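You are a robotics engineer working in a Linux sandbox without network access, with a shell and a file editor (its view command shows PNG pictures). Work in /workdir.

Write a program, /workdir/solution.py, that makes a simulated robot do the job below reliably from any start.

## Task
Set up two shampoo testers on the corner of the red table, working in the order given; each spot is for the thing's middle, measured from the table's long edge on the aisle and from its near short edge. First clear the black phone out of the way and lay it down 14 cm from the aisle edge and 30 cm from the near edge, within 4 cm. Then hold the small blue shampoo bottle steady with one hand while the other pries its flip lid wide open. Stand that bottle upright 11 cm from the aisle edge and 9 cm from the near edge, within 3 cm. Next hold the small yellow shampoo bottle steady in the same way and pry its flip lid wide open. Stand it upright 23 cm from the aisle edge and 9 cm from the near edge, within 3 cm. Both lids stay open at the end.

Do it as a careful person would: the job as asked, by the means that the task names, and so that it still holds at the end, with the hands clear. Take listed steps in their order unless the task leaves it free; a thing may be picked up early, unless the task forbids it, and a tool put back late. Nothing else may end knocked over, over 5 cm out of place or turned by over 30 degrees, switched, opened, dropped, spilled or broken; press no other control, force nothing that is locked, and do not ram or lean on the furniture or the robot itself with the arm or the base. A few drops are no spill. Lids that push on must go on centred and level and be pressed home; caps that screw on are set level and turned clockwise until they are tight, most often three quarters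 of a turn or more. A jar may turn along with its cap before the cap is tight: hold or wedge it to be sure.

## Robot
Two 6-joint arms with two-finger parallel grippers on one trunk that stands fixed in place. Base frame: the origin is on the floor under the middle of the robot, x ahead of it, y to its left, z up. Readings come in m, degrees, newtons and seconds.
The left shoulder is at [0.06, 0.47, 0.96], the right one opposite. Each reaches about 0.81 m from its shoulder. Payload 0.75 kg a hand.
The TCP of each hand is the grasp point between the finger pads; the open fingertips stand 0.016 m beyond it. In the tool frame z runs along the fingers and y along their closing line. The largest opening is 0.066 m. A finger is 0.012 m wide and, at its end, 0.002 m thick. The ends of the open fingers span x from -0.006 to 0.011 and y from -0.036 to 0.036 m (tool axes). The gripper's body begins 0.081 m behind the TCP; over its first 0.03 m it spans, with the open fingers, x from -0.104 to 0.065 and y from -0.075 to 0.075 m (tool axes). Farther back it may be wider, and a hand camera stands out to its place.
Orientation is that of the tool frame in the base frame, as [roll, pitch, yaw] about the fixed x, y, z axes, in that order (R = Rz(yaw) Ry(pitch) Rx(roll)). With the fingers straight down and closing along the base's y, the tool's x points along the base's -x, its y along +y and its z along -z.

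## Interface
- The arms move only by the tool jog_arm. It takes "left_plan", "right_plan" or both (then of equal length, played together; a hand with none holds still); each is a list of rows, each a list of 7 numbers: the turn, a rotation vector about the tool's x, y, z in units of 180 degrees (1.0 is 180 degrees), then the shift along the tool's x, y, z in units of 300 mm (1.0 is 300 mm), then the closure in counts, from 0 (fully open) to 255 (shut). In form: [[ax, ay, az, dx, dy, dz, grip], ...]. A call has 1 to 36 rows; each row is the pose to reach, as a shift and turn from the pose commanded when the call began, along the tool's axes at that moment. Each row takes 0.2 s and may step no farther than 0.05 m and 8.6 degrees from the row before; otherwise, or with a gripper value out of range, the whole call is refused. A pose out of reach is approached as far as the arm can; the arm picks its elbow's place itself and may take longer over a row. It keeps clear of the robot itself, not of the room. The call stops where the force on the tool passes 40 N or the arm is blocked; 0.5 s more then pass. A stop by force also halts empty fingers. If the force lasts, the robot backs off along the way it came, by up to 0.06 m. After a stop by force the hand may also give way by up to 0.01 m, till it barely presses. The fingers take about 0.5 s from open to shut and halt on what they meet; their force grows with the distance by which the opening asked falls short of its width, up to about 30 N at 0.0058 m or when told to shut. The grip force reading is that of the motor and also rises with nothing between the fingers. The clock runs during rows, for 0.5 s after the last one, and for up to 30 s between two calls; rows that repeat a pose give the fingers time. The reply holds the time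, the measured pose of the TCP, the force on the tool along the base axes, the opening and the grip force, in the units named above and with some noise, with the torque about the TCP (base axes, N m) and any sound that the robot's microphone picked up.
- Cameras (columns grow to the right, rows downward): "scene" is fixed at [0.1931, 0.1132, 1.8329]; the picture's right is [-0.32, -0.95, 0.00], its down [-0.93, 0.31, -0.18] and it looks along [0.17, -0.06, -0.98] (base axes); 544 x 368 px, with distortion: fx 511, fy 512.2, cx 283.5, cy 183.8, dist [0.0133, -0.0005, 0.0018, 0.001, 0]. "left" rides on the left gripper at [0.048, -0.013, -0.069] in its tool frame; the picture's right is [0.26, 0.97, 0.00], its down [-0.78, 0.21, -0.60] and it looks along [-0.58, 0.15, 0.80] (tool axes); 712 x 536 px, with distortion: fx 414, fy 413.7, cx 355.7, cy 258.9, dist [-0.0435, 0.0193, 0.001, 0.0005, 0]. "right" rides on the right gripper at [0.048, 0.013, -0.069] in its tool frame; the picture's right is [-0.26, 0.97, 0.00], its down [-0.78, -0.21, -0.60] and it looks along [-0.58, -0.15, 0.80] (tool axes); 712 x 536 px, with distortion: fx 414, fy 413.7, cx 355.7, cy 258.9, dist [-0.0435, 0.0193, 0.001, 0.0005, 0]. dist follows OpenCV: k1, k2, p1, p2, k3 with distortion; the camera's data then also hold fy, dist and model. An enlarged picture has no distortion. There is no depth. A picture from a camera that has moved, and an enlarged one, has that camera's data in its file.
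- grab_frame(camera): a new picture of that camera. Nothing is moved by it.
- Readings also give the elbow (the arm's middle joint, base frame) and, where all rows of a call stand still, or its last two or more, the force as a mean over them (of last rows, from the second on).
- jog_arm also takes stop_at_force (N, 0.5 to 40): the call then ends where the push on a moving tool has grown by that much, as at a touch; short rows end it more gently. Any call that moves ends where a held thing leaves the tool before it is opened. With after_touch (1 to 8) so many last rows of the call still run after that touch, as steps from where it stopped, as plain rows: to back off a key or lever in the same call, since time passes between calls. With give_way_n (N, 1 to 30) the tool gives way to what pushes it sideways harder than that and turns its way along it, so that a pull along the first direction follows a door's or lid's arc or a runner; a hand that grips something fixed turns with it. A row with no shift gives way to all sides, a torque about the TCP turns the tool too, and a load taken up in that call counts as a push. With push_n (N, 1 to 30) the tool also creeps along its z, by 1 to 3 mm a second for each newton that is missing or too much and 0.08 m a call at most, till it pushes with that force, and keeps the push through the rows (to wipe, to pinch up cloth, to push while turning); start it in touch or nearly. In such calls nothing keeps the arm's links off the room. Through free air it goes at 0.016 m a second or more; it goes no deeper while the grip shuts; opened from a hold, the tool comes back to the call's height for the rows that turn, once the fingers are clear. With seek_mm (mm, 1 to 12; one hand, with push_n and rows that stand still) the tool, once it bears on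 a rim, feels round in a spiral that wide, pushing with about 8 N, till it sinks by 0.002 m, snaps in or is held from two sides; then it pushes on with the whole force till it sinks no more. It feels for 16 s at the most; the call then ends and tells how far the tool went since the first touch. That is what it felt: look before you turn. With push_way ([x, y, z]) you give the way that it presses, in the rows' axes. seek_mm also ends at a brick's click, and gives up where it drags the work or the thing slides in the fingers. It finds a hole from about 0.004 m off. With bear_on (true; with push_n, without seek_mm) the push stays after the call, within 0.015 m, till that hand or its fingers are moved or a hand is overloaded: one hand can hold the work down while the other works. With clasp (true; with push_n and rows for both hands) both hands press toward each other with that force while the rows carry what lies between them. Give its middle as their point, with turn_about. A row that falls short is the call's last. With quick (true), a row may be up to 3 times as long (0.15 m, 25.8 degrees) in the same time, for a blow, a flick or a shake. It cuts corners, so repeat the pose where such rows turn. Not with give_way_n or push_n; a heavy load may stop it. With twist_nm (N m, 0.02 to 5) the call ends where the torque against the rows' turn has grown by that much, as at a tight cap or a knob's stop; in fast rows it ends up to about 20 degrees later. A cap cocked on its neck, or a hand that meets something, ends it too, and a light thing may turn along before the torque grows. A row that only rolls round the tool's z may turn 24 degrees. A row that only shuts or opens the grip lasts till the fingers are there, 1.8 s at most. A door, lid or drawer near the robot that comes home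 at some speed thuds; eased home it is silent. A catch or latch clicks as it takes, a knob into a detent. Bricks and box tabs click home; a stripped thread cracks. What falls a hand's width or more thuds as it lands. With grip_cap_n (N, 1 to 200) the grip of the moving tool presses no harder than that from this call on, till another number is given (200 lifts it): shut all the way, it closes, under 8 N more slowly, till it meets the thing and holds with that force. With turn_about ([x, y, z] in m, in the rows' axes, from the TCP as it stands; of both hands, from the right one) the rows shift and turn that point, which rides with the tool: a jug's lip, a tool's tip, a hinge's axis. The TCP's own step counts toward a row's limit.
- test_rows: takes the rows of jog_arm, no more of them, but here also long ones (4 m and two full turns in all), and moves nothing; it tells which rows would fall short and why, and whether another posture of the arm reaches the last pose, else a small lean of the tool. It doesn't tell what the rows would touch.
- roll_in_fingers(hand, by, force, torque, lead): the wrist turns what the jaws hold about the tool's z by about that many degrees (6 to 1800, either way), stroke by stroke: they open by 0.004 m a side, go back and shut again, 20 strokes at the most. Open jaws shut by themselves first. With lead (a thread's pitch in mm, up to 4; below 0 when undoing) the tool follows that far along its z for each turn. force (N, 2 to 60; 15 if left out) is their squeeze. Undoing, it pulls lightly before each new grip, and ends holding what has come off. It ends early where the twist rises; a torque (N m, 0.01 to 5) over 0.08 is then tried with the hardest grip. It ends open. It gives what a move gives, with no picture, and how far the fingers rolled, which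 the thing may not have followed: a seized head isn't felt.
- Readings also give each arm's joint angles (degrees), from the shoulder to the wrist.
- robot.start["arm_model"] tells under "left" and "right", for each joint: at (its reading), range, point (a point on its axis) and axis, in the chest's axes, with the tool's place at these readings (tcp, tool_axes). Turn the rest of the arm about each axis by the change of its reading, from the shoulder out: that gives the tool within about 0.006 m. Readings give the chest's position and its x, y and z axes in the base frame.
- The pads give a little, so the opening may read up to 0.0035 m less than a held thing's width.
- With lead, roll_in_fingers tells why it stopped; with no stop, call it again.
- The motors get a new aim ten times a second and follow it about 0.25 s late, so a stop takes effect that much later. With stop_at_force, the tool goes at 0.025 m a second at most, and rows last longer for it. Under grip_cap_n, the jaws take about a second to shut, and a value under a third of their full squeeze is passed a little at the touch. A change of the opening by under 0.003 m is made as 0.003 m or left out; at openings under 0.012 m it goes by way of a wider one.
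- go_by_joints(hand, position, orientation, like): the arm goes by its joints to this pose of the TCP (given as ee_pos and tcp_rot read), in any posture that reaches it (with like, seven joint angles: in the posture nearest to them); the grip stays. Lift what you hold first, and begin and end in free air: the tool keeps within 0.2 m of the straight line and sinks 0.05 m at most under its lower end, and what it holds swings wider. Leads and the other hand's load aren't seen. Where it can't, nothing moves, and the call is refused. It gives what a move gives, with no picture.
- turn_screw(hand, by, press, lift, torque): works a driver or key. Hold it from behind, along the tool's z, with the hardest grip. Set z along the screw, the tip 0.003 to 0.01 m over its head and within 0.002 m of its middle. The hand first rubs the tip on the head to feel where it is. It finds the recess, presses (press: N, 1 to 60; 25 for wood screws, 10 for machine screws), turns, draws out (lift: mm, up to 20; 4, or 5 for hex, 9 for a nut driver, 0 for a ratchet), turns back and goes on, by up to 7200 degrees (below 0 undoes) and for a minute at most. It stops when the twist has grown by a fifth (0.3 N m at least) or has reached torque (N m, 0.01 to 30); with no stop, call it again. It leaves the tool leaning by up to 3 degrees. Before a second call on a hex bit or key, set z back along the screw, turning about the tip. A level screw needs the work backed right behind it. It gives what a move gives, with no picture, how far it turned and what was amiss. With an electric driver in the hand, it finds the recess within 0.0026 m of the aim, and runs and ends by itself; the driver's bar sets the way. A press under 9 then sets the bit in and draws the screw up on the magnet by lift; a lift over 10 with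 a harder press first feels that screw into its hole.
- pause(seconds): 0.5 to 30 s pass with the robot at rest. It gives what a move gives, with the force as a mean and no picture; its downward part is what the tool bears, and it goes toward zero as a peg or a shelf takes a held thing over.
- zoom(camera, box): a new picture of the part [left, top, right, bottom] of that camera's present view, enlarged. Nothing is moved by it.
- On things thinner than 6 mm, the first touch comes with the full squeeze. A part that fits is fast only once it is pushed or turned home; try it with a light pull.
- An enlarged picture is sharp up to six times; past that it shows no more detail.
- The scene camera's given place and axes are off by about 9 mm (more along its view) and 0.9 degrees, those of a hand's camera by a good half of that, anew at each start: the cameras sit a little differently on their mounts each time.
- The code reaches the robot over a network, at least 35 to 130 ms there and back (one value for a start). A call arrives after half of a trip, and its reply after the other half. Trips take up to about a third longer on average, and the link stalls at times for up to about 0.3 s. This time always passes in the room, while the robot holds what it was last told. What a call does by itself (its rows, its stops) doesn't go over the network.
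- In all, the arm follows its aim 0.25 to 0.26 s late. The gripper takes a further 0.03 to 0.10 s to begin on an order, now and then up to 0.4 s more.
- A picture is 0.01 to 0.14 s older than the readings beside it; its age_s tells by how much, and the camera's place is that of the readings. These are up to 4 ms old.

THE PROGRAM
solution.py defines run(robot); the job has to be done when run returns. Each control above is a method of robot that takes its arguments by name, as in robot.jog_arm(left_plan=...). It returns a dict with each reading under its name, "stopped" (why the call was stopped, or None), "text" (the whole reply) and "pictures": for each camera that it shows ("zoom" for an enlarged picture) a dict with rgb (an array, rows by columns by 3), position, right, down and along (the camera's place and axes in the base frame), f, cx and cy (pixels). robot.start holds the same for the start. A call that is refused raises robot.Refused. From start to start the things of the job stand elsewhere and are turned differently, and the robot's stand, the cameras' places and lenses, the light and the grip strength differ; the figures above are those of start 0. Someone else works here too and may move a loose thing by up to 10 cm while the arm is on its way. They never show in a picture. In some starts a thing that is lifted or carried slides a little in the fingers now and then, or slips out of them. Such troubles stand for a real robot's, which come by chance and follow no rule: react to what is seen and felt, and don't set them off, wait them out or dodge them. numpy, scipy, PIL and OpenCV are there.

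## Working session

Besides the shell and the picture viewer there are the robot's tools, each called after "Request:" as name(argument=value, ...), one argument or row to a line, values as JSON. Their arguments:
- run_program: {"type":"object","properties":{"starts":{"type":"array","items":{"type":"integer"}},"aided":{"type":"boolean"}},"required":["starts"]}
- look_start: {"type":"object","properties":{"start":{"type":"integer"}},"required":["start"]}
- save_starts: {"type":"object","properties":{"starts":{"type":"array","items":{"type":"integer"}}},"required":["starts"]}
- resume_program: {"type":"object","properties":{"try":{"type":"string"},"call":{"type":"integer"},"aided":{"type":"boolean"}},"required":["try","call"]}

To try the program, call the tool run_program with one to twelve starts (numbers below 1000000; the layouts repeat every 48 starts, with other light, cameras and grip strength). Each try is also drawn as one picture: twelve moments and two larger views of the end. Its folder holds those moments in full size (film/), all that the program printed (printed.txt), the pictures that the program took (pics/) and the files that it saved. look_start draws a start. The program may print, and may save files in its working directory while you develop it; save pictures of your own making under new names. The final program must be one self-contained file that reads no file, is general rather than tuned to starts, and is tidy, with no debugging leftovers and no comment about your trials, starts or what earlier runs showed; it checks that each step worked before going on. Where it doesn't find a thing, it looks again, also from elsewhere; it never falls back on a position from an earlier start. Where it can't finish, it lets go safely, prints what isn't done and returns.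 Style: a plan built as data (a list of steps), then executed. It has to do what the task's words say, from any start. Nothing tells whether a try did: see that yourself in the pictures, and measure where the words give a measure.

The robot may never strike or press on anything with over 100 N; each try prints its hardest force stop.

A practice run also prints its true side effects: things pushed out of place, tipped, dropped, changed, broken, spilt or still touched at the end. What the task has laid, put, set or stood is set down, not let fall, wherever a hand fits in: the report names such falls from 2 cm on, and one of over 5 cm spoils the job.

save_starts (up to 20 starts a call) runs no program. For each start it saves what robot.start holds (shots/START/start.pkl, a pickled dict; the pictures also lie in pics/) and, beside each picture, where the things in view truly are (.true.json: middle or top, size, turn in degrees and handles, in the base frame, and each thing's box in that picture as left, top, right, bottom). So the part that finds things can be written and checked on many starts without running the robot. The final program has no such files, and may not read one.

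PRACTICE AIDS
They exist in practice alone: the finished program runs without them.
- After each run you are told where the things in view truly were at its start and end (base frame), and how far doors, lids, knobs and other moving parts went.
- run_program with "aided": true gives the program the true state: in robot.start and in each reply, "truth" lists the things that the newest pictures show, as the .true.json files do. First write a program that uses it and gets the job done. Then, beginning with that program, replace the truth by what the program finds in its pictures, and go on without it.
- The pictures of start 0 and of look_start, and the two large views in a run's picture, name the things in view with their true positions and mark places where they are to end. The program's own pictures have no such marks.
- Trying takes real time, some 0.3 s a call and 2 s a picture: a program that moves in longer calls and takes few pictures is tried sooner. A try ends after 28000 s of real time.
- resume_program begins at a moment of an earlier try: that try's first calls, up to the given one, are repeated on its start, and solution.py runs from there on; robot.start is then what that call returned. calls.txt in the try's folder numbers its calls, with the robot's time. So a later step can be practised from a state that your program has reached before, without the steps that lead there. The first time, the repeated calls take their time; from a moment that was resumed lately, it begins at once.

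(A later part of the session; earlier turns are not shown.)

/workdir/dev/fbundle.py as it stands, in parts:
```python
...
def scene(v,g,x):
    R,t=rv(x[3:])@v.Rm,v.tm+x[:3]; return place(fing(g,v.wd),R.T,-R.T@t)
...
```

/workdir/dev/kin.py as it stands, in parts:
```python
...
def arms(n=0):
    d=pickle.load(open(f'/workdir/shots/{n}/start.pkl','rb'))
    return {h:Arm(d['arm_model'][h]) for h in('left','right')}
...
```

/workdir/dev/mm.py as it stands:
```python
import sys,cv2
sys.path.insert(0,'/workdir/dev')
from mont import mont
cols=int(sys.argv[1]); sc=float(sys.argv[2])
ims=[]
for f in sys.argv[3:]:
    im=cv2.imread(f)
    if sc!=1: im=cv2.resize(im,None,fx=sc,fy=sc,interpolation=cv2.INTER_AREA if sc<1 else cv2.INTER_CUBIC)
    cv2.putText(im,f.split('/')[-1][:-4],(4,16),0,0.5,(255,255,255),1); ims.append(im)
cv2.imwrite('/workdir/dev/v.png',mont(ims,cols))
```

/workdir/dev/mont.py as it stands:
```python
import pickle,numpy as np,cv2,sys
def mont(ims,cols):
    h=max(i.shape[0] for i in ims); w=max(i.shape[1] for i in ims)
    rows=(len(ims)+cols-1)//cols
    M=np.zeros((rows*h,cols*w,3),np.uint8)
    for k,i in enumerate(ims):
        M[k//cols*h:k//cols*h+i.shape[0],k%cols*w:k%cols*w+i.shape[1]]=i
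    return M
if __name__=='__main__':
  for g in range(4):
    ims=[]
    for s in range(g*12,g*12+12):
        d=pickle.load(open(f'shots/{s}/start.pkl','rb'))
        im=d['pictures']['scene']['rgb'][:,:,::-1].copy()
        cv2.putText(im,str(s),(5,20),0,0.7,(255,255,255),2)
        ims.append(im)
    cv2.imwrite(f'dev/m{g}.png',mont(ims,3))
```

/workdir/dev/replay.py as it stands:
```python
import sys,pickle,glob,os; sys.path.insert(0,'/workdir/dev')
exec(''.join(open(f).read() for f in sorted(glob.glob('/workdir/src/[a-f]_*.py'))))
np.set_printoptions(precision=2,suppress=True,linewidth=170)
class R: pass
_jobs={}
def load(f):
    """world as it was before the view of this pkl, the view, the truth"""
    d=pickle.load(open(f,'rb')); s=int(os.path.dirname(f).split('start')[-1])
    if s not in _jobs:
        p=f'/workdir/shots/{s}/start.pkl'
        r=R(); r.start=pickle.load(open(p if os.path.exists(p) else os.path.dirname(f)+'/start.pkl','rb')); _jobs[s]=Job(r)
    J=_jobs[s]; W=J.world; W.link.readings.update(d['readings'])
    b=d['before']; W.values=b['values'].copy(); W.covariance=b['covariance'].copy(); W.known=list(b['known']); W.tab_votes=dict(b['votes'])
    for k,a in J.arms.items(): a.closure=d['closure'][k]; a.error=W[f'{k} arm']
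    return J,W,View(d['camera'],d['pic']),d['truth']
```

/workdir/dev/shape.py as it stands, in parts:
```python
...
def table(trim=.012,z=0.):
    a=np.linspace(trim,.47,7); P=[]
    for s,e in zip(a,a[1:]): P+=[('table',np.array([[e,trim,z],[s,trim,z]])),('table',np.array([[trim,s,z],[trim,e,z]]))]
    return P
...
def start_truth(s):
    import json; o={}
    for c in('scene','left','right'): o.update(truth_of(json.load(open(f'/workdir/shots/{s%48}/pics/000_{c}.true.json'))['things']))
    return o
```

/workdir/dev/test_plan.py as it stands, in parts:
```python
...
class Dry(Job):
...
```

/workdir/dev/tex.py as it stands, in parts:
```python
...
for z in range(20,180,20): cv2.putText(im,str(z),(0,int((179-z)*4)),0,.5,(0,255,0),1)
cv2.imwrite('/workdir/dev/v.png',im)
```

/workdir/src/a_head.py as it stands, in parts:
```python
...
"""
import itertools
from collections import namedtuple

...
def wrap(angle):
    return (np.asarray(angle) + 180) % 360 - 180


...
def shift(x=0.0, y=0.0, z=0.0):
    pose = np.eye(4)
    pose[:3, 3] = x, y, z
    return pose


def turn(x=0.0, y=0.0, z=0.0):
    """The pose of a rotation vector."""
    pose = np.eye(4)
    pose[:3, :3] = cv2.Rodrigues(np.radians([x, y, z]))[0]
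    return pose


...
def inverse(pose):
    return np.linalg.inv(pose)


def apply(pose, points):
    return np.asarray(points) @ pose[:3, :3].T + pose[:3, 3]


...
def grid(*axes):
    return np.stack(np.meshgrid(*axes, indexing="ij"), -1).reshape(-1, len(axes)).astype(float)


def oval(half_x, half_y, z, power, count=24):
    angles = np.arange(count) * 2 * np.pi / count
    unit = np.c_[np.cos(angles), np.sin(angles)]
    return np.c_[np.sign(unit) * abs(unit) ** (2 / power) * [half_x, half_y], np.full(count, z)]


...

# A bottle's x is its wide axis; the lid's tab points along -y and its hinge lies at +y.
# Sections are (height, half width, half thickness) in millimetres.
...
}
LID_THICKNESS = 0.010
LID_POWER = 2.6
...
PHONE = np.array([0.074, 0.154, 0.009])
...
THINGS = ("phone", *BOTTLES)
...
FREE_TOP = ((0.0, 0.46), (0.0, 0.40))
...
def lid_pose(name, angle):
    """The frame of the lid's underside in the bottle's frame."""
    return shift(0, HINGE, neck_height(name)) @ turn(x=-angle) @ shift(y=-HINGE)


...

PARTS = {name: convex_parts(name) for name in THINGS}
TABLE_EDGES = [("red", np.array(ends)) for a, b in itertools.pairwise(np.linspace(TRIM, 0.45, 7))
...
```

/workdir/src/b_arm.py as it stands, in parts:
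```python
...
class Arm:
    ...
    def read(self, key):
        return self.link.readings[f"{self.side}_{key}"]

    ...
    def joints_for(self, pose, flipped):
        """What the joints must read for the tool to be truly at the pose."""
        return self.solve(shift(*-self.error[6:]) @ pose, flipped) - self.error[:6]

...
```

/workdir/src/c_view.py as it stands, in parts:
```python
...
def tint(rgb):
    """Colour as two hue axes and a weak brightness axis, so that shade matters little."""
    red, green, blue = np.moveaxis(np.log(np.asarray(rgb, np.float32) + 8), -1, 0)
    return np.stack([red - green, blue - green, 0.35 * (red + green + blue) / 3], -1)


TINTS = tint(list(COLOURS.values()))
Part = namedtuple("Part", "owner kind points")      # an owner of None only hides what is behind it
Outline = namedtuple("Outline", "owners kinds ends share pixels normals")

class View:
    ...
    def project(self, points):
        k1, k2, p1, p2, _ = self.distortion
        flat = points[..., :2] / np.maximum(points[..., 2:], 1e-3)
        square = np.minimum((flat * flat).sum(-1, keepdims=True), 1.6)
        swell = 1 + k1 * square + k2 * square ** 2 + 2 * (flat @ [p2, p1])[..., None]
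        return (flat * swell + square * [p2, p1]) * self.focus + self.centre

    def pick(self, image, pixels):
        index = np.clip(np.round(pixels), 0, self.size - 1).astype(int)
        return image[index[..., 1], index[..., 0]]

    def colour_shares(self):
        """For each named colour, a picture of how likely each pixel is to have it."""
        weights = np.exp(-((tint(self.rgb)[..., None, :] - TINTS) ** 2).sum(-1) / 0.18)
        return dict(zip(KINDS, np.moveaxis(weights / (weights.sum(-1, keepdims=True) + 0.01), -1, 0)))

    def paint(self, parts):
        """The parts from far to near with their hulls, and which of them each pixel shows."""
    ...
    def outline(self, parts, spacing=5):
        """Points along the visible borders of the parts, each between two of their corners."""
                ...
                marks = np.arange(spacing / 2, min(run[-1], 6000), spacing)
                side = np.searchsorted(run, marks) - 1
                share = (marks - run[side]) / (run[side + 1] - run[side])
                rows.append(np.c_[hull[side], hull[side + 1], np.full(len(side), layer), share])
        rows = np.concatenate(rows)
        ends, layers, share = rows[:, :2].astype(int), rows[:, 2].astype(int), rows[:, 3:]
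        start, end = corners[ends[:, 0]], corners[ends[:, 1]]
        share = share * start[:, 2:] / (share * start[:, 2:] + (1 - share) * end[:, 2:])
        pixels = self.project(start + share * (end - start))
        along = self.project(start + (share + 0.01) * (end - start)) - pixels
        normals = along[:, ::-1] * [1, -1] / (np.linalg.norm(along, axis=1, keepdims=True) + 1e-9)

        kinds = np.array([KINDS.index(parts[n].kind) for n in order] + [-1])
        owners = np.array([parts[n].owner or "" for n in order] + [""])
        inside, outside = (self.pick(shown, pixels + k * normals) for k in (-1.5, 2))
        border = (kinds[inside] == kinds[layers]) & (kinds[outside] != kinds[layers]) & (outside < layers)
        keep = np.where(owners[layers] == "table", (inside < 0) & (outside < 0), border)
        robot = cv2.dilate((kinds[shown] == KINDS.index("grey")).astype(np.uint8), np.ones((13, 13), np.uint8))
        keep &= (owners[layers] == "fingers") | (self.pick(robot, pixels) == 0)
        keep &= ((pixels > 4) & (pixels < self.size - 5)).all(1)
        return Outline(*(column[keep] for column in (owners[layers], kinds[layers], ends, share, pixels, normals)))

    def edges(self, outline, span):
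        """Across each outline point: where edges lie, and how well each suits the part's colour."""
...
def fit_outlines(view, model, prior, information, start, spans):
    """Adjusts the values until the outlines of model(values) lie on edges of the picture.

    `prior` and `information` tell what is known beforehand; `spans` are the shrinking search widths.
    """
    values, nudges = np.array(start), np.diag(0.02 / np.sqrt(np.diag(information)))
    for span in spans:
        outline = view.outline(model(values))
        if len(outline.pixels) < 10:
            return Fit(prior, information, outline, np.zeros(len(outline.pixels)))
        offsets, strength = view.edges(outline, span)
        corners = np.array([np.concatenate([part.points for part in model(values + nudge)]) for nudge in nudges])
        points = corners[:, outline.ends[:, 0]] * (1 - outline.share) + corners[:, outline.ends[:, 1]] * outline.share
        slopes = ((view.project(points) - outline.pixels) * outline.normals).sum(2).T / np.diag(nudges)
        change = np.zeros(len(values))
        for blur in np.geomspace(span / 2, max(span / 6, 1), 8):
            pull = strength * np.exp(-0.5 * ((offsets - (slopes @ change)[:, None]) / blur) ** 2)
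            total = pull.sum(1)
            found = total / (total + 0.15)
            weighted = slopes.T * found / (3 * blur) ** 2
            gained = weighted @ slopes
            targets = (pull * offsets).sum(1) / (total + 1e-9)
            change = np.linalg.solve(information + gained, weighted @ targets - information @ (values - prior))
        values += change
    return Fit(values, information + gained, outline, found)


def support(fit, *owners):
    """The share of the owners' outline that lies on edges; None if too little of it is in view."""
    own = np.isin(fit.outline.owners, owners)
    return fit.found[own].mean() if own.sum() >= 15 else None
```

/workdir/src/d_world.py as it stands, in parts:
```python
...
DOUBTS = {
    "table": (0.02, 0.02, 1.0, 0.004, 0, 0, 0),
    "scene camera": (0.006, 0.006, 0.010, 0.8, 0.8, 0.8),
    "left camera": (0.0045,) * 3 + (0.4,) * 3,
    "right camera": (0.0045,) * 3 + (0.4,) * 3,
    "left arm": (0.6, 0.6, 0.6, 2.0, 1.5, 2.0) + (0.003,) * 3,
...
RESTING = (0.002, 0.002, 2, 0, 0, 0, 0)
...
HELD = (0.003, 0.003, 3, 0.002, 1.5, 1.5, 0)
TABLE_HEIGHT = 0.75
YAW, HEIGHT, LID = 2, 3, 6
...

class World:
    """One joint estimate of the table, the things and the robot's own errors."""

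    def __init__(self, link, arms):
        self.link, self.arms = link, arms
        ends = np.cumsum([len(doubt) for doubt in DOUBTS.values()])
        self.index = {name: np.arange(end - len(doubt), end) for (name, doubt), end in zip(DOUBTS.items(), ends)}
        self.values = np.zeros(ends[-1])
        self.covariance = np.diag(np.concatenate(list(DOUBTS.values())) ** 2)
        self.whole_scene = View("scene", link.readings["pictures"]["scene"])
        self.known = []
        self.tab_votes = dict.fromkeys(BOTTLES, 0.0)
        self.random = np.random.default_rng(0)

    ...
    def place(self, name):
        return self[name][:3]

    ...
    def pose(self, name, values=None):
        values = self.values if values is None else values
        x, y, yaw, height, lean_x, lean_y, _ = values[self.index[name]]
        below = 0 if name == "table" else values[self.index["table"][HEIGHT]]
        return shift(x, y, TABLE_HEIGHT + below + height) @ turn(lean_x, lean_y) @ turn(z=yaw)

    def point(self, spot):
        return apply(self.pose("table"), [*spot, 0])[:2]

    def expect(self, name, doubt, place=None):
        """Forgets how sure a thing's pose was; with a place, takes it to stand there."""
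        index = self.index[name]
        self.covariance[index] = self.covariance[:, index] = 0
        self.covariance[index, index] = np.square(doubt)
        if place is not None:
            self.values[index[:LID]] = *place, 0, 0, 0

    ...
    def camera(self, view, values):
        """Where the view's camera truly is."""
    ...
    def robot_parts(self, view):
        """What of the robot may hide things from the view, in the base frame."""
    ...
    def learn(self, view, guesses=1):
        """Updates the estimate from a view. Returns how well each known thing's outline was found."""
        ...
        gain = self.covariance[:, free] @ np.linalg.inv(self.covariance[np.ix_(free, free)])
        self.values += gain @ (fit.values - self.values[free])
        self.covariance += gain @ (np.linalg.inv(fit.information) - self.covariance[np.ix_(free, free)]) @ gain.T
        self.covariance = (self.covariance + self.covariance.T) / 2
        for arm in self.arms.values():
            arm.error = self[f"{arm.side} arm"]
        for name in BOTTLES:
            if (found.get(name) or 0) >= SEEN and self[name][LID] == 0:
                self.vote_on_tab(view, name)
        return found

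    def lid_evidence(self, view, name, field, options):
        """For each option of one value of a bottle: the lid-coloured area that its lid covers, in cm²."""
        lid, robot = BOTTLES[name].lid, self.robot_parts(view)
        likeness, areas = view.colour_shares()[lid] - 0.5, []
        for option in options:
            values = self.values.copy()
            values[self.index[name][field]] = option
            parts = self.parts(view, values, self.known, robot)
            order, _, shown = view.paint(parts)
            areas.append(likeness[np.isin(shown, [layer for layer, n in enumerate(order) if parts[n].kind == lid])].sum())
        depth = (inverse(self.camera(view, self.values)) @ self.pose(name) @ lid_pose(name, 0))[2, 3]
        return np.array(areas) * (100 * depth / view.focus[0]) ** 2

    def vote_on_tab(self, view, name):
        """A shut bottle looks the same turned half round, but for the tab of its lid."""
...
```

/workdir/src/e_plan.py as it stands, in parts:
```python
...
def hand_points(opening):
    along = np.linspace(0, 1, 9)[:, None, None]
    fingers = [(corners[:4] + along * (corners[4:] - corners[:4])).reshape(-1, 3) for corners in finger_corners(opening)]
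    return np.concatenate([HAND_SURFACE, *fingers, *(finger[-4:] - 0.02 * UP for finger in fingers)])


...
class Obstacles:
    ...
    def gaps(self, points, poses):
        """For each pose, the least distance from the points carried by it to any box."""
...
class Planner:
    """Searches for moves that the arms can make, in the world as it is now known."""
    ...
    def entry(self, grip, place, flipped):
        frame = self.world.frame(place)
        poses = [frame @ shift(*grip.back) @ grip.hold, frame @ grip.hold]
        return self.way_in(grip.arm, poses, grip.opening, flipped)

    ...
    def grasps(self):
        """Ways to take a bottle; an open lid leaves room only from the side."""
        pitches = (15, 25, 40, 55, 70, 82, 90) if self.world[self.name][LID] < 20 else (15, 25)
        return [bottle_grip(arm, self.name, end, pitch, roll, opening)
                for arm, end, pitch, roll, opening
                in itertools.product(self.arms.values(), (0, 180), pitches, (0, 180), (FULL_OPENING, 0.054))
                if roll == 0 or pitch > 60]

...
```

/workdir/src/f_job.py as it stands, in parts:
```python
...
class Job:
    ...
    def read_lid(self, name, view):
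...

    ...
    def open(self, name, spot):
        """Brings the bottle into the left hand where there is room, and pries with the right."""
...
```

```bash
cd /workdir && cat > dev/ed.py <<'E'
def sub(f,a,b):
    f='/workdir/'+f; s=open(f).read(); assert s.count(a)==1,(f,a,s.count(a)); open(f,'w').write(s.replace(a,b))
def between(f,a,b,new):
    """replaces from a (included) up to b (excluded; None = end)"""
    f='/workdir/'+f; s=open(f).read(); assert s.count(a)==1,(f,a,s.count(a)); i=s.index(a); j=len(s) if b is None else s.index(b,i); open(f,'w').write(s[:i]+new+s[j:])
E
python3 - <<'E'
import sys; sys.path.insert(0,'dev')
from ed import *
between('src/a_head.py',"# A bottle's x is","LID_THICKNESS =",'''# A bottle's x is its wide axis; the lid's tab and the label face -y and the hinge lies at +y.
# Sections are (height, half width, half thickness) in millimetres.
Bottle = namedtuple("Bottle", "body lid label label_heights power sections lid_top")
BOTTLES = {
    "blue": Bottle("navy", "cyan", "cyan", (135, 145), 3.05,
                   [(0, 26, 14), (40, 29.1, 19), (110, 33.8, 19.6), (148, 34.7, 19.5), (159, 32, 18.3),
                    (162, 24.4, 16.6), (180, 22.2, 15.3)], (20.5, 13.8)),
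    "yellow": Bottle("yellow", "brown", "white", (104, 117), 2.25,
                     [(0, 29, 18.8), (25, 32.8, 20.2), (65, 32.7, 20.1), (110, 28.3, 19.7), (140, 24.2, 17.3),
                      (152, 24.6, 18), (170, 20.7, 15)], (19, 13.3)),
}
''')
sub('src/a_head.py','''PARTS = {name''','''def label_points(name):
    """Points where the label is on a bottle's front, and the same points on its back."""
    bottle = BOTTLES[name]
    heights, *halves = np.array(bottle.sections).T
    rings = np.concatenate([oval(*(np.interp(z, heights, half) for half in halves), z, bottle.power, 48)
                            for z in bottle.label_heights]) / 1000
    return rings[abs(rings[:, 0]) < 0.02]


PARTS = {name''')
# view
sub('src/c_view.py','"owners kinds ends share pixels normals")','"owners kinds ends share pixels normals scales")')
sub('src/c_view.py','''        pixels = self.project(start + share * (end - start))
''','''        points = start + share * (end - start)
        pixels, scales = self.project(points), self.focus[0] / points[:, 2]
''')
sub('src/c_view.py',"(owners[layers], kinds[layers], ends, share, pixels, normals)))","(owners[layers], kinds[layers], ends, share, pixels, normals, scales)))")
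sub('src/c_view.py','''        for blur in np.geomspace(span / 2, max(span / 6, 1), 8):
            pull = strength * np.exp(-0.5 * ((offsets - (slopes @ change)[:, None]) / blur) ** 2)
''','''        for width in np.geomspace(span / 2, max(span / 6, 1), 8):
            blur = np.hypot(width, SHAPE_ERROR * outline.scales)
            pull = strength * np.exp(-0.5 * ((offsets - (slopes @ change)[:, None]) / blur[:, None]) ** 2)
''')
sub('src/c_view.py','''TINTS = tint(''','''SHAPE_ERROR = 0.0005
TINTS = tint(''')
between('src/d_world.py',"    def lid_evidence",None,'''    def read_lid(self, view, name):
        """Takes for the lid the angle at which it covers most of what has its colour."""
        lid, robot, index = BOTTLES[name].lid, self.robot_parts(view), self.index[name][LID]
        likeness, areas = view.colour_shares()[lid] - 0.5, []
        for angle in LID_ANGLES:
            self.values[index] = angle
            parts = self.parts(view, self.values, self.known, robot)
            order, _, shown = view.paint(parts)
            areas.append(likeness[np.isin(shown, [layer for layer, n in enumerate(order) if parts[n].kind == lid])].sum())
        self.values[index] = LID_ANGLES[np.argmax(areas)]

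    def vote_on_front(self, view, name):
        """A shut bottle has the same outline turned half round; its label shows the side of the tab."""
        bottle, label = BOTTLES[name], label_points(name)
        to_camera = inverse(self.camera(view, self.values)) @ self.pose(name)
        points, sides = apply(to_camera, label), np.sign(label[:, 1])
        facing = -sides * (points @ to_camera[:3, 1]) / np.linalg.norm(points, axis=1)
        parts = self.parts(view, self.values, self.known, self.robot_parts(view))
        order, _, shown = view.paint(parts)
        pixels, shares = view.project(points), view.colour_shares()
        bare = np.isin(view.pick(shown, pixels), [layer for layer, n in enumerate(order) if parts[n].kind == bottle.body])
        visible = bare & (facing > 0.08) & ((pixels > 0) & (pixels < view.size)).all(1)
        likeness = view.pick(shares[bottle.label] - shares[bottle.body], pixels)
        vote = self.front_votes[name] - 2 * np.mean(visible * facing * sides * likeness)
        self.front_votes[name] = min(abs(vote), 0.5)
        if vote < 0:
            self.values[self.index[name][YAW]] = wrap(self[name][YAW] + 180)

    def sighting(self, view, name):
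        """The likeliest place in the view of the table's corner or of a thing, or None."""
        pattern, yaws = search_pattern(name, self[name][LID])
        if name == "table":
            xs, ys = np.arange(0.12, 0.5, 0.005), np.arange(-0.4, 0.15, 0.005)
        else:
            xs, ys = (corner + np.arange(*ends, 0.005) for corner, ends in zip(self["table"], FREE_TOP))
        shares, to_camera = view.colour_shares(), inverse(self.camera(view, self.values))
        origins = apply(to_camera, grid(xs, ys, (self.pose("table")[2, 3],)))[:, None]
        scores = np.array([sum(weight * view.pick(shares[kind], view.project(
            origins + points @ (to_camera @ turn(z=yaw))[:3, :3].T)).mean(1) for weight, kind, points in pattern)
            for yaw in yaws]).reshape(len(yaws), len(xs), len(ys))
        best = scores.max(0)
        peaks = sorted(zip(*np.nonzero((best == maximum_filter(best, 7)) & (best > 0.3))), key=lambda peak: -best[peak])

        trial, sightings = copy.copy(self), []
        trial.values, trial.covariance = self.values.copy(), self.covariance.copy()
        for i, j in peaks[:4]:
            trial.expect(name, SIGHTED[name], (xs[i], ys[j], yaws[scores[:, i, j].argmax()]))
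            _, fit = trial.fit(view, sorted({name, *self.known}), [name], spans=SPANS[2:])
            share = support(fit, name) or 0
            if share >= SEEN:
                sightings.append(Sighting(share + best[i, j], share, tuple(fit.values[:3])))
        return max(sightings, default=None)

    def search(self, view, name):
        """Looks for the table's corner, or for a thing anywhere on the table. True if found."""
        sighting = self.sighting(view, name)
        self.known = [known for known in self.known if known != name] + [name] * bool(sighting)
        if sighting:
            x, y, yaw = sighting.place
            if name in BOTTLES and self[name][LID] == 0:
                self.front_votes[name] = 0.0
                yaw = wrap(yaw + 180 * (abs(wrap(yaw - self[name][YAW])) > 90))
            self.expect(name, SIGHTED[name], (x, y, yaw))
        return bool(sighting)

    def is_elsewhere(self, view, name, share):
        """Whether the view shows the thing better somewhere else than where it is thought to be."""
        sighting = self.sighting(view, name)
        return bool(sighting) and sighting.share > share + 0.1 and shifted(sighting.place, self.place(name), 180)
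''')
sub('src/d_world.py',"self.vote_on_tab(view, name)","self.vote_on_front(view, name)")
sub('src/d_world.py',"self.tab_votes = dict","self.front_votes = dict")
between('src/d_world.py',"TABLE_HEIGHT = 0.75","class World",'''SIGHTED = {"table": DOUBTS["table"], **dict.fromkeys(THINGS, (0.02, 0.02, 20, 0, 0, 0, 0))}
TABLE_HEIGHT = 0.75
YAW, HEIGHT, LID = 2, 3, 6
LID_ANGLES = (0, *range(40, 151, 10))
# Shares of a thing's outline that must lie on edges for it to count as seen, and as beyond doubt.
SEEN, SURE = 0.42, 0.62
SPANS = (36, 22, 13, 8, 5)
Sighting = namedtuple("Sighting", "score share place")


def shifted(place, former, symmetry=360):
    """Whether two places differ by more than the eye's error."""
    swivel = (place[YAW] - former[YAW] + symmetry / 2) % symmetry - symmetry / 2
    return np.linalg.norm(np.subtract(place[:2], former[:2])) > 0.01 or abs(swivel) > 12


def search_pattern(name, lid_angle):
    """Colours expected at points of a thing, as (weight, colour, points), and the yaws to try."""
    if name == "table":
        run = np.linspace(0.03, 0.33, 14)
        strips = [np.r_[grid(run, across, (0,)), grid(across, run, (0,))] for across in ((0.028, 0.036), (0.014, 0.004))]
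        return [(1, "red", strips[0]), (-1, "red", strips[1])], np.arange(-6, 7, 2)
    if name == "phone":
        inner, outer = (oval(*PHONE[:2] / 2 + gap, PHONE[2], 6, 32) for gap in (-0.006, 0.007))
        return [(-1, "red", np.r_[inner, inner[::2] * [0.4, 0.4, 1]]), (1, "red", outer)], np.arange(0, 180, 10)
    bottle, lid = BOTTLES[name], lid_pose(name, lid_angle)
    face = LID_THICKNESS * (lid_angle < 90)
    body = np.concatenate([oval(0.021, 0.011, z, 2, 6) for z in (0.03, 0.07, 0.11)])
    return [(1, bottle.lid, apply(lid, np.r_[oval(0.015, 0.009, face, 2, 10), [[0, 0, face]]])),
            (-1, bottle.lid, apply(lid, oval(0.028, 0.022, face, 2, 14))),
            (0.5, bottle.body, body), (-0.5, "red", body)], np.arange(0, 360 if lid_angle else 180, 30)


''')
sub('src/a_head.py',"import itertools\n","import copy\nimport itertools\n")
sub('dev/replay.py',"W.tab_votes=dict(b['votes'])","W.front_votes=dict(b['votes'])")
E
cat > dev/t_votes.py <<'E'
from replay import *
import time
fs=sorted(glob.glob(f'/workdir/runs/{sys.argv[1]}/v*.pkl')); rows=[]
for f in fs[int(sys.argv[2])::2]:
    J,W,v,T=load(f)
    if len(W.known)<4: continue
    for n in BOTTLES:
        if W[n][LID]<40: W.values[W.index[n][LID]]=0
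        if n in T and abs(wrap(W[n][2]-T[n]['yaw']))>90: W.values[W.index[n][YAW]]+=180
        W.front_votes[n]=0.25
    y0={n:W[n][2] for n in BOTTLES}; found=W.learn(v)
    dist={n:np.linalg.norm((inverse(W.camera(v,W.values))@W.pose(n)@shift(z=.1))[:3,3]) for n in THINGS}
    for n in THINGS:
        if found[n] is None: continue
        vote=np.nan
        if n in BOTTLES and W[n][LID]==0 and found[n]>=SEEN: vote=(W.front_votes[n] if abs(wrap(W[n][2]-y0[n]))<90 else -W.front_votes[n])-.25
        rows.append((f,n,v.camera,v.focus[0]/dist[n],found[n],vote,W[n][LID]))
pickle.dump(rows,open(f'/tmp/votes{sys.argv[2]}.pkl','wb'))
E
cd dev; for k in 0 1; do OMP_NUM_THREADS=1 python3 t_votes.py '014_start*' $k & done; wait
cat > t_votes2.py <<'E'
import pickle,numpy as np
np.set_printoptions(precision=2,suppress=True,linewidth=170)
R=sum((pickle.load(open(f'/tmp/votes{k}.pkl','rb')) for k in(0,1)),[])
for n in('phone','blue','yellow'):
  for cam,lo,hi in(('s',0,1500),('s',1500,1e9),('h',0,1800),('h',1800,1e9)):
   for op in(0,1):
    r=[x for x in R if x[1]==n and (x[2]=='scene')==(cam=='s') and lo<x[3]<hi and (x[6]>0)==op]
    if not r: continue
    s=np.array([x[4] for x in r]); v=np.array([x[5] for x in r]); v=v[~np.isnan(v)]
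    print(n,cam,lo,'open' if op else '',len(r),np.percentile(s,[0,5,25,50,95]),'vote',np.percentile(v,[0,2,10,50,90]) if len(v) else '')
print([(x[0][14:],x[1],round(x[5],2)) for x in R if x[5]<-.02])
E
python3 t_votes2.py
```

```text
phone s 0  161 [0.1  0.83 0.85 0.86 0.86] vote 
phone s 1500  46 [0.67 0.77 0.84 0.86 0.9 ] vote 
phone h 0  98 [0.33 0.76 0.81 0.83 0.85] vote 
phone h 1800  13 [0.48 0.62 0.82 0.83 0.87] vote 
blue s 0  91 [0.59 0.67 0.7  0.73 0.81] vote [-0.01 -0.    0.    0.01  0.14]
blue s 0 open 69 [0.69 0.72 0.75 0.77 0.8 ] vote 
blue s 1500  70 [0.23 0.44 0.64 0.67 0.82] vote [0.   0.   0.   0.02 0.11]
blue s 1500 open 56 [0.21 0.62 0.68 0.69 0.79] vote 
blue h 0  71 [0.15 0.46 0.61 0.65 0.72] vote [0.   0.   0.02 0.16 0.25]
blue h 0 open 22 [0.5  0.55 0.68 0.7  0.75] vote 
blue h 1800  46 [0.15 0.51 0.61 0.65 0.76] vote [0.   0.   0.   0.   0.25]
blue h 1800 open 1 [0.64 0.64 0.64 0.64 0.64] vote 
yellow s 0  151 [0.47 0.63 0.71 0.73 0.81] vote [0.   0.   0.   0.1  0.23]
yellow s 0 open 8 [0.67 0.67 0.69 0.7  0.82] vote 
yellow s 1500  123 [0.49 0.57 0.71 0.76 0.83] vote [0.   0.   0.   0.03 0.19]
yellow s 1500 open 13 [0.71 0.72 0.73 0.79 0.85] vote 
yellow h 0  80 [0.03 0.49 0.59 0.67 0.8 ] vote [0.   0.   0.   0.22 0.25]
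yellow h 1800  68 [0.27 0.38 0.48 0.54 0.71] vote [-0.01  0.    0.    0.06  0.22]
yellow h 1800 open 1 [0.52 0.52 0.52 0.52 0.52] vote 
[]
```

```bash
cd /workdir/dev && cat > show.py <<'E'
from replay import *
from mont import mont
def overlay(W,v,names=None):
    robot=[f"{v.camera} camera"]+([f"{v.camera} arm","shake"] if v.camera in W.arms else [])
    _,fit=W.fit(v,W.known,robot+W.known,None,SPANS[3:])
    im=(255*(v.rgb[:,:,::-1]/255.)**.7).astype(np.uint8).copy()
    for u,g in zip(fit.outline.pixels,fit.found): cv2.circle(im,tuple(np.round(u*8).astype(int)),12,(0,255,0) if g>.5 else (255,0,255),-1,cv2.LINE_AA,3)
    return im
if __name__=='__main__':
    ims=[]
    for f in sys.argv[3:]:
        J,W,v,T=load(f)
        for n in BOTTLES:
            if W[n][LID]<40: W.values[W.index[n][LID]]=0
        found=W.learn(v); im=overlay(W,v); k=float(sys.argv[2])*712/im.shape[1]; im=cv2.resize(im,None,fx=k,fy=k,interpolation=cv2.INTER_AREA)
        cv2.putText(im,f.split('runs/')[1][:-4]+' '+' '.join(f'{n[0]}{x:.2f}' for n,x in found.items() if x is not None),(3,14),0,.45,(255,255,255),1); ims.append(im)
    cv2.imwrite('/workdir/dev/v.png',mont(ims,int(sys.argv[1])))
E
python3 - <<'E' > /tmp/fl
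import pickle
R=sum((pickle.load(open(f'/tmp/votes{k}.pkl','rb')) for k in(0,1)),[])
a=sorted([x for x in R if x[1]=='yellow' and x[2]=='left' and x[3]>1800],key=lambda x:x[4]); print(a[1][0],a[5][0],a[12][0])
a=sorted([x for x in R if x[1]=='yellow' and x[2]=='right' and x[3]>1800],key=lambda x:x[4]); print(a[2][0])
a=sorted([x for x in R if x[1]=='yellow' and x[2]=='scene' and x[3]<1500],key=lambda x:x[4]); print(a[0][0])
a=sorted([x for x in R if x[1]=='blue' and x[2]=='left' and x[3]>1800],key=lambda x:x[4]); print(a[1][0])
E
OMP_NUM_THREADS=1 python3 show.py 3 0.75 $(cat /tmp/fl)
```

```text
(no output)
```

View /workdir/dev/v.png

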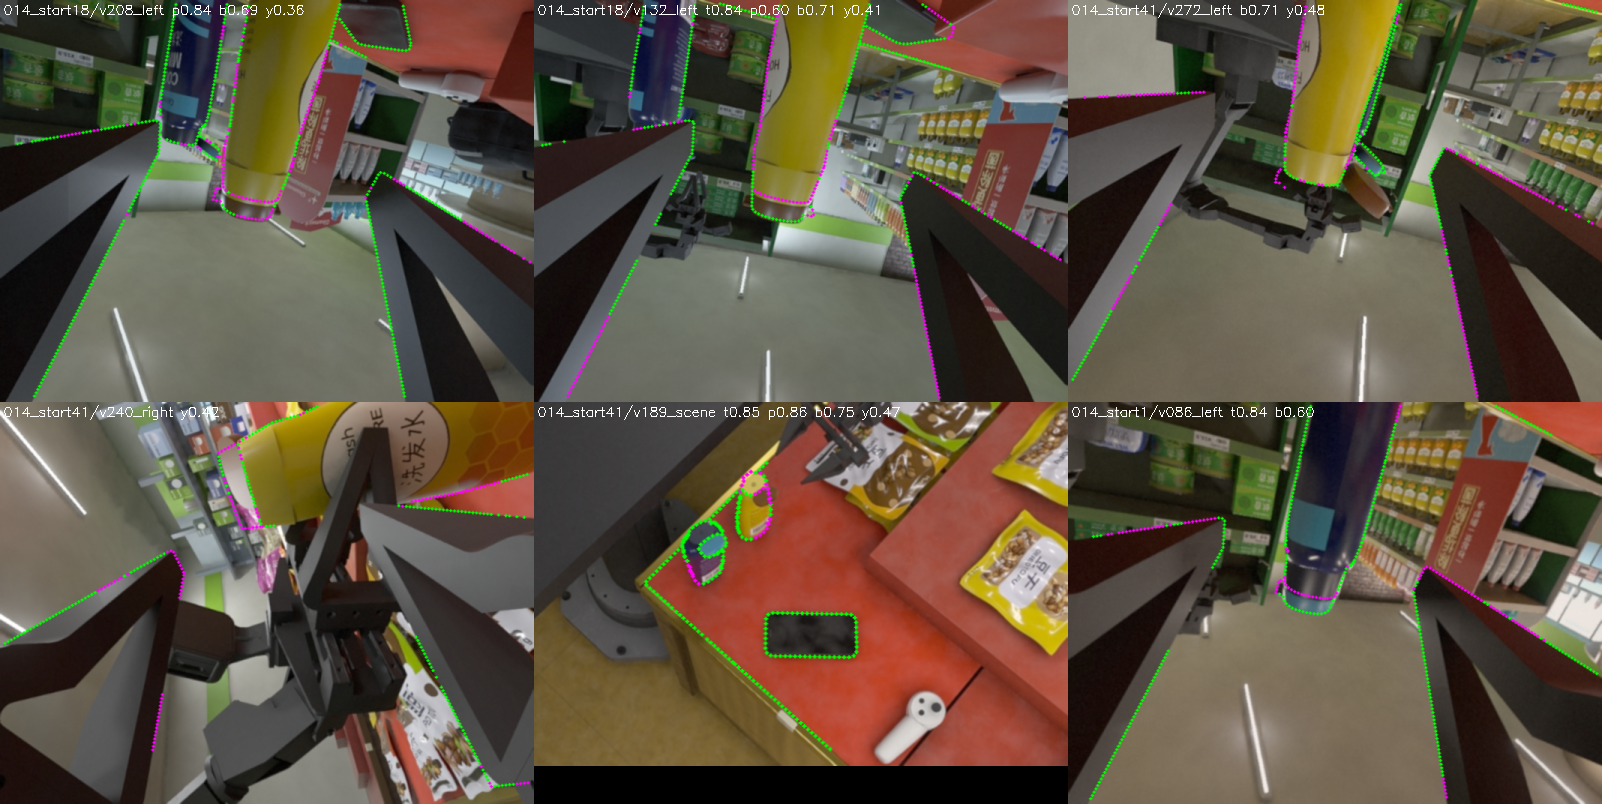

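```bash
cd /workdir && grep "lid yellow\|pry yellow\|open yellow\|stand " runs/014_start41/log.txt | tr '\n' ';'; echo; grep -h "  lid" runs/014_start*/log.txt | awk '{print $3,$4,$5}' | sort | uniq -c | tr '\n' ';'; ls runs/014_start41/lid* | tr '\n' ' ' | sed 's/runs.014_start41.//g'
```

```text
[139] stand blue t 249.3;[150] open yellow t 265.4;[160] pry yellow t 289.8;[173]   lid yellow 150.0 150.0;[175] stand yellow t 321.9;[186]   lid yellow 0.0 150.0;[186] open yellow t 339.5;[198] pry yellow t 364.3;[210]   lid yellow 150.0 150.0;[212] stand yellow t 395.2;[223]   lid yellow 0.0 150.0;[223] open yellow t 411.3;[235] pry yellow t 436.6;[250]   lid yellow 150.0 150.0;[250] stand yellow t 457.9;[268]   lid yellow 0.0 150.0;[268] open yellow t 485.8;[278] pry yellow t 508.2;
     12 blue 10.0 -0.0;      7 blue 140.0 150.0;     41 blue 150.0 150.0;      3 yellow 0.0 150.0;     33 yellow 10.0 -0.0;     11 yellow 150.0 150.0;      8 yellow 20.0 -0.0;      2 yellow 30.0 -0.0;lid005_scene.jpg lid006_scene.jpg lid038_scene.jpg lid039_scene.jpg lid059_scene.jpg lid060_scene.jpg lid089_scene.jpg lid090_scene.jpg lid111_scene.jpg lid112_scene.jpg lid137_scene.jpg lid149_scene.jpg lid150_scene.jpg lid173_scene.jpg lid185_scene.jpg lid186_scene.jpg lid210_scene.jpg lid222_scene.jpg lid223_scene.jpg lid249_scene.jpg lid250_scene.jpg lid267_scene.jpg lid268_scene.jpg 
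```

```bash
cd /workdir && python3 dev/mm.py 4 0.7 runs/014_start41/lid{150,173,186}_scene.jpg runs/014_start41/v186_scene.jpg $(for s in 5 15 24 25; do ls runs/014_start$s/lid*.jpg | tail -1; done)
```

```text
(no output)
```

View /workdir/dev/v.png

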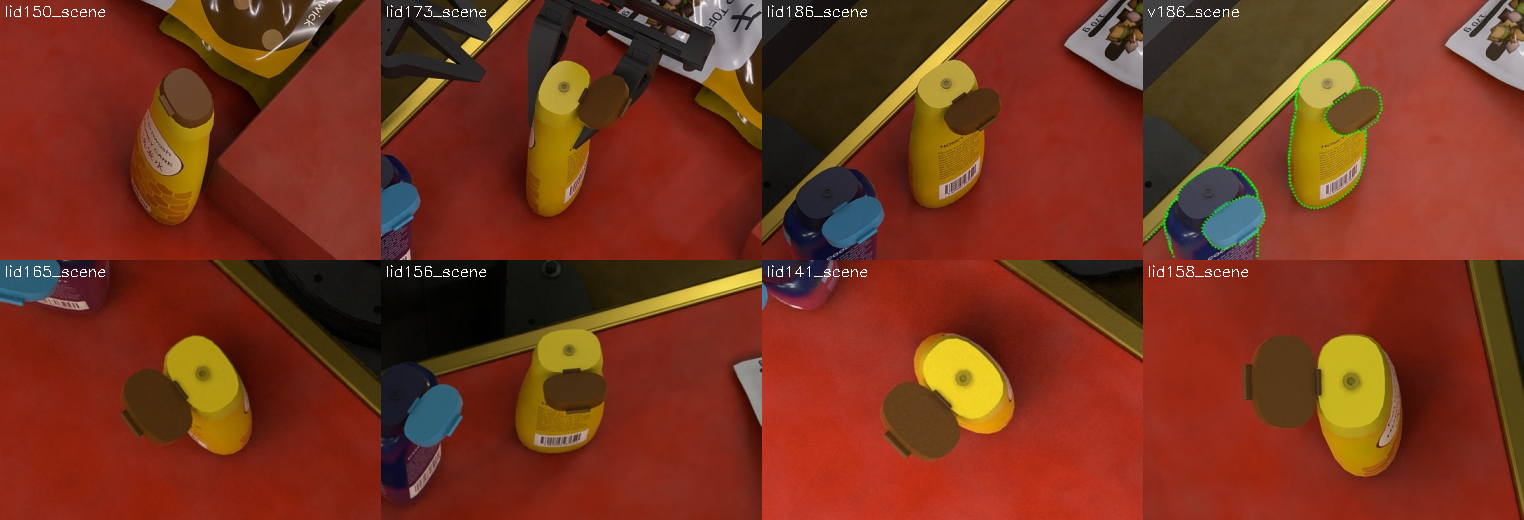

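```bash
cd /workdir && python3 - <<'E'
import sys; sys.path.insert(0,'dev')
from ed import *
between('src/d_world.py',"    def read_lid","    def vote_on_front",'''    def read_lid(self, view, name):
        """Takes for the lid the angle with which the bottle's outline explains most edges."""
        index, scores = self.index[name][LID], []
        for self.values[index] in LID_ANGLES:
            _, fit = self.fit(view, self.known, [name], spans=SPANS[2:])
            scores.append((fit.found[fit.outline.owners == name] - SEEN).sum())
        self.values[index] = LID_ANGLES[np.argmax(scores)]
        return scores

''')
sub('src/d_world.py',"LID_ANGLES = (0, *range(40, 151, 10))","LID_ANGLES = (0, 45, 70, 90, 105, 120, 135, 150)")
sub('src/d_world.py',"                self.front_votes[name] = 0.0\n","                self.front_votes[name] = min(self.front_votes[name], 0.02)\n")
E
cat > dev/t_lid.py <<'E'
from replay import *
import time
fs=sorted(glob.glob(f'/workdir/runs/{sys.argv[1]}/v*scene.pkl')); out={}
for f in fs[int(sys.argv[2])::2]:
    J,W,v,T=load(f)
    if len(W.known)<4 or v.focus[0]<1500: continue
    n=min(BOTTLES,key=lambda n:np.linalg.norm(v.project(apply(inverse(W.camera(v,W.values))@W.pose(n),[0,0,.1]))-v.size/2))
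    if n+' lid' not in T: continue
    for m in BOTTLES:
        if W[m][LID]<40: W.values[W.index[m][LID]]=0
    if abs(wrap(W[n][2]-T[n]['yaw']))>90: W.values[W.index[n][YAW]]+=180
    t=time.time(); sc=np.array(W.read_lid(v,n)); true=round(T[n+' lid']['now'])
    out.setdefault((n,true,int(W[n][LID])),[]).append((sc[0]-sc[1:].max() if true<20 else sc[-2:].max()-sc[:-2].max(),f[14:]))
for k,x in out.items(): print(k,len(x),np.percentile([a for a,_ in x],[0,10,50]),min(x)[1])
print(time.time()-t)
E
cd dev; for k in 0 1; do OMP_NUM_THREADS=1 python3 t_lid.py '014_start*' $k & done; wait
```

```text
('yellow', 0, 0) 48 [12.07 20.11 40.12] 014_start9/v196_scene.pkl
('blue', 0, 0) 27 [11.5  16.63 38.85] 014_start37/v005_scene.pkl
('blue', 150, 150) 19 [23.88 26.16 28.79] 014_start26/v119_scene.pkl
('yellow', 150, 150) 4 [ 6.   10.3  25.52] 014_start41/v239_scene.pkl
0.28436923027038574
('blue', 0, 0) 31 [13.36 18.85 41.49] 014_start32/v053_scene.pkl
('yellow', 0, 0) 41 [11.97 28.68 40.17] 014_start9/v170_scene.pkl
('blue', 150, 150) 19 [20.88 25.14 33.48] 014_start26/v073_scene.pkl
('yellow', 150, 150) 7 [ 6.75  8.14 23.15] 014_start41/v202_scene.pkl
0.26825380325317383
```

```bash
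cd /workdir/dev && cat > t_far.py <<'E'
from test_plan import *
for s in (2,46):
    r=R(); r.start=pickle.load(open(f'/workdir/shots/{s}/start.pkl','rb')); J=Dry(r); W=J.world; T=start_truth(s)
    for n in('table',*THINGS): W.expect(n,RESTING,T[n]); W.known.append(n)
    W.expect('phone',RESTING,(*W.point((.3,.14)),90)); W.expect('blue',RESTING,(*W.point((.09,.11)),-70)); W.values[W.index['blue'][LID]]=150
    P=Planner(W,'yellow'); print(s,T['yellow'])
    for g in P.grasps():
        if g.opening<.06: continue
        pose=W.pose('yellow')@g.hold; z=pose[:3,2]
        for fl in (False,True):
            j=g.arm.joints_for(pose,fl); j2=g.arm.joints_for(W.pose('yellow')@shift(*g.back)@g.hold,fl)
            if (j>g.arm.limits[:,0]).all() and (j<g.arm.limits[:,1]).all() and j[2]>g.arm.crook+3:
                print(g.arm.side,fl,f'az{np.degrees(np.arctan2(z[1],z[0])):.0f} p{np.degrees(np.arcsin(-z[2])):.0f}',j.round(),j2.round(),'gap',P.obstacles.gaps(hand_points(.066),[pose]).round(3),P.entry(g,W.place('yellow'),fl)[0])
print(J.arms['left'].limits.T,J.arms['left'].crook,J.arms['left'].hand_length,J.arms['left'].upper_length,J.arms['left'].fore_length)
E
OMP_NUM_THREADS=1 python3 t_far.py
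```

```text
2 [ 0.55  0.06 44.  ]
right False az44 p15 [  49.   54.   69. -165.   19.  167.] [  50.   38.   97. -169.   31.  172.] gap [0.] inf
right True az44 p15 [ 49.  54.  69.  15. -19. -13.] [ 50.  38.  97.  11. -31.  -8.] gap [0.] inf
right False az44 p25 [  49.   53.   65. -120.    5.  122.] [  50.   34.   92. -156.   13.  159.] gap [0.] inf
right True az44 p25 [ 49.  53.  65.  60.  -5. -58.] [ 50.  34.  92.  24. -13. -21.] gap [0.] inf
right False az44 p40 [48. 55. 51. -8. 24. 10.] [ 49.  35.  77. -12.  18.  15.] gap [0.03] inf
right True az44 p40 [  48.   55.   51.  172.  -24. -170.] [  49.   35.   77.  168.  -18. -165.] gap [0.03] inf
46 [ 0.53  0.13 53.  ]
left False az53 p40 [ -51.   68.   24.   49.   99. -101.] [-57.  70.  11.  50. 111. -96.] gap [0.03] inf
left True az53 p40 [ -51.   68.   24. -131.  -99.   79.] [ -57.   70.   11. -130. -111.   84.] gap [0.03] inf
left False az53 p55 [ -47.   62.   30.   34.   94. -100.] [-52.  65.  11.  36. 110. -94.] gap [0.06] inf
left True az53 p55 [ -47.   62.   30. -146.  -94.   80.] [ -52.   65.   11. -144. -110.   86.] gap [0.06] inf
left False az53 p70 [-43.  58.  33.  20.  91. -96.] [-46.  61.  11.  21. 109. -92.] gap [0.06] inf
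left True az53 p70 [ -43.   58.   33. -160.  -91.   84.] [ -46.   61.   11. -159. -109.   88.] gap [0.06] inf
left False az53 p70 [-43.  58.  33.  20.  91.  84.] [-46.  61.  11.  21. 109.  88.] gap [0.04] inf
left True az53 p70 [ -43.   58.   33. -160.  -91.  -96.] [ -46.   61.   11. -159. -109.  -92.] gap [0.04] inf
left False az53 p82 [-39.  57.  34.   8.  89. -92.] [-40.  60.  11.   8. 109. -90.] gap [0.06] inf
left True az53 p82 [ -39.   57.   34. -172.  -89.   88.] [ -40.   60.   11. -172. -109.   90.] gap [0.06] inf
left False az53 p82 [-39.  57.  34.   8.  89.  88.] [-40.  60.  11.   8. 109.  90.] gap [0.06] inf
left True az53 p82 [ -39.   57.   34. -172.  -89.  -92.] [ -40.   60.   11. -172. -109.  -90.] gap [0.06] inf
left False az53 p90 [-36.  57.  34.   0.  90. -89.] [-36.  60.  11.   0. 109. -89.] gap [0.06] inf
left False az53 p90 [-36.  57.  34.   0.  90.  91.] [-36.  60.  11.   0. 109.  91.] gap [0.06] inf
left False az-127 p55 [-25.  65.  24. -34.  97. 100.] [-20.  65.  11. -36. 111.  96.] gap [0.06] inf
left True az-127 p55 [-25.  65.  24. 146. -97. -80.] [ -20.   65.   11.  144. -111.  -84.] gap [0.06] inf
left False az-127 p70 [-29.  60.  30. -20.  93.  97.] [-26.  62.  11. -21. 110.  94.] gap [0.06] inf
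left True az-127 p70 [-29.  60.  30. 160. -93. -83.] [ -26.   62.   11.  159. -110.  -86.] gap [0.06] inf
left False az-127 p70 [-29.  60.  30. -20.  93. -83.] [-26.  62.  11. -21. 110. -86.] gap [0.07] inf
left True az-127 p70 [-29.  60.  30. 160. -93.  97.] [ -26.   62.   11.  159. -110.   94.] gap [0.07] inf
left False az-127 p82 [-33.  57.  33.  -8.  90.  94.] [-32.  60.  11.  -8. 109.  92.] gap [0.06] inf
left True az-127 p82 [-33.  57.  33. 172. -90. -86.] [ -32.   60.   11.  172. -109.  -88.] gap [0.06] inf
left False az-127 p82 [-33.  57.  33.  -8.  90. -86.] [-32.  60.  11.  -8. 109. -88.] gap [0.07] inf
left True az-127 p82 [-33.  57.  33. 172. -90.  94.] [ -32.   60.   11.  172. -109.   92.] gap [0.07] inf
left False az-127 p90 [-36.  57.  34.  -0.  90.  91.] [-36.  60.  11.  -0. 109.  91.] gap [0.06] inf
left False az-127 p90 [-36.  57.  34.  -0.  90. -89.] [-36.  60.  11.  -0. 109. -89.] gap [0.06] inf
right False az53 p15 [  51.   63.   50.  168.    9. -169.] [  51.   44.   86.  175.   24. -176.] gap [0.] inf
right True az53 p15 [ 51.  63.  50. -12.  -9.  11.] [ 51.  44.  86.  -5. -24.   4.] gap [0.] inf
right False az53 p25 [ 51.  63.  44.  11.   8. -12.] [  51.   41.   80.  162.    6. -163.] gap [0.] inf
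right True az53 p25 [  51.   63.   44. -169.   -8.  168.] [ 51.  41.  80. -18.  -6.  17.] gap [0.] inf
[[-175. -104.    2. -175. -105. -175.]
 [ 175.   70.  178.  175.  126.  175.]] 11.237319659796519 0.19970843747823974 0.30583464486548945 0.29992360694016734
```

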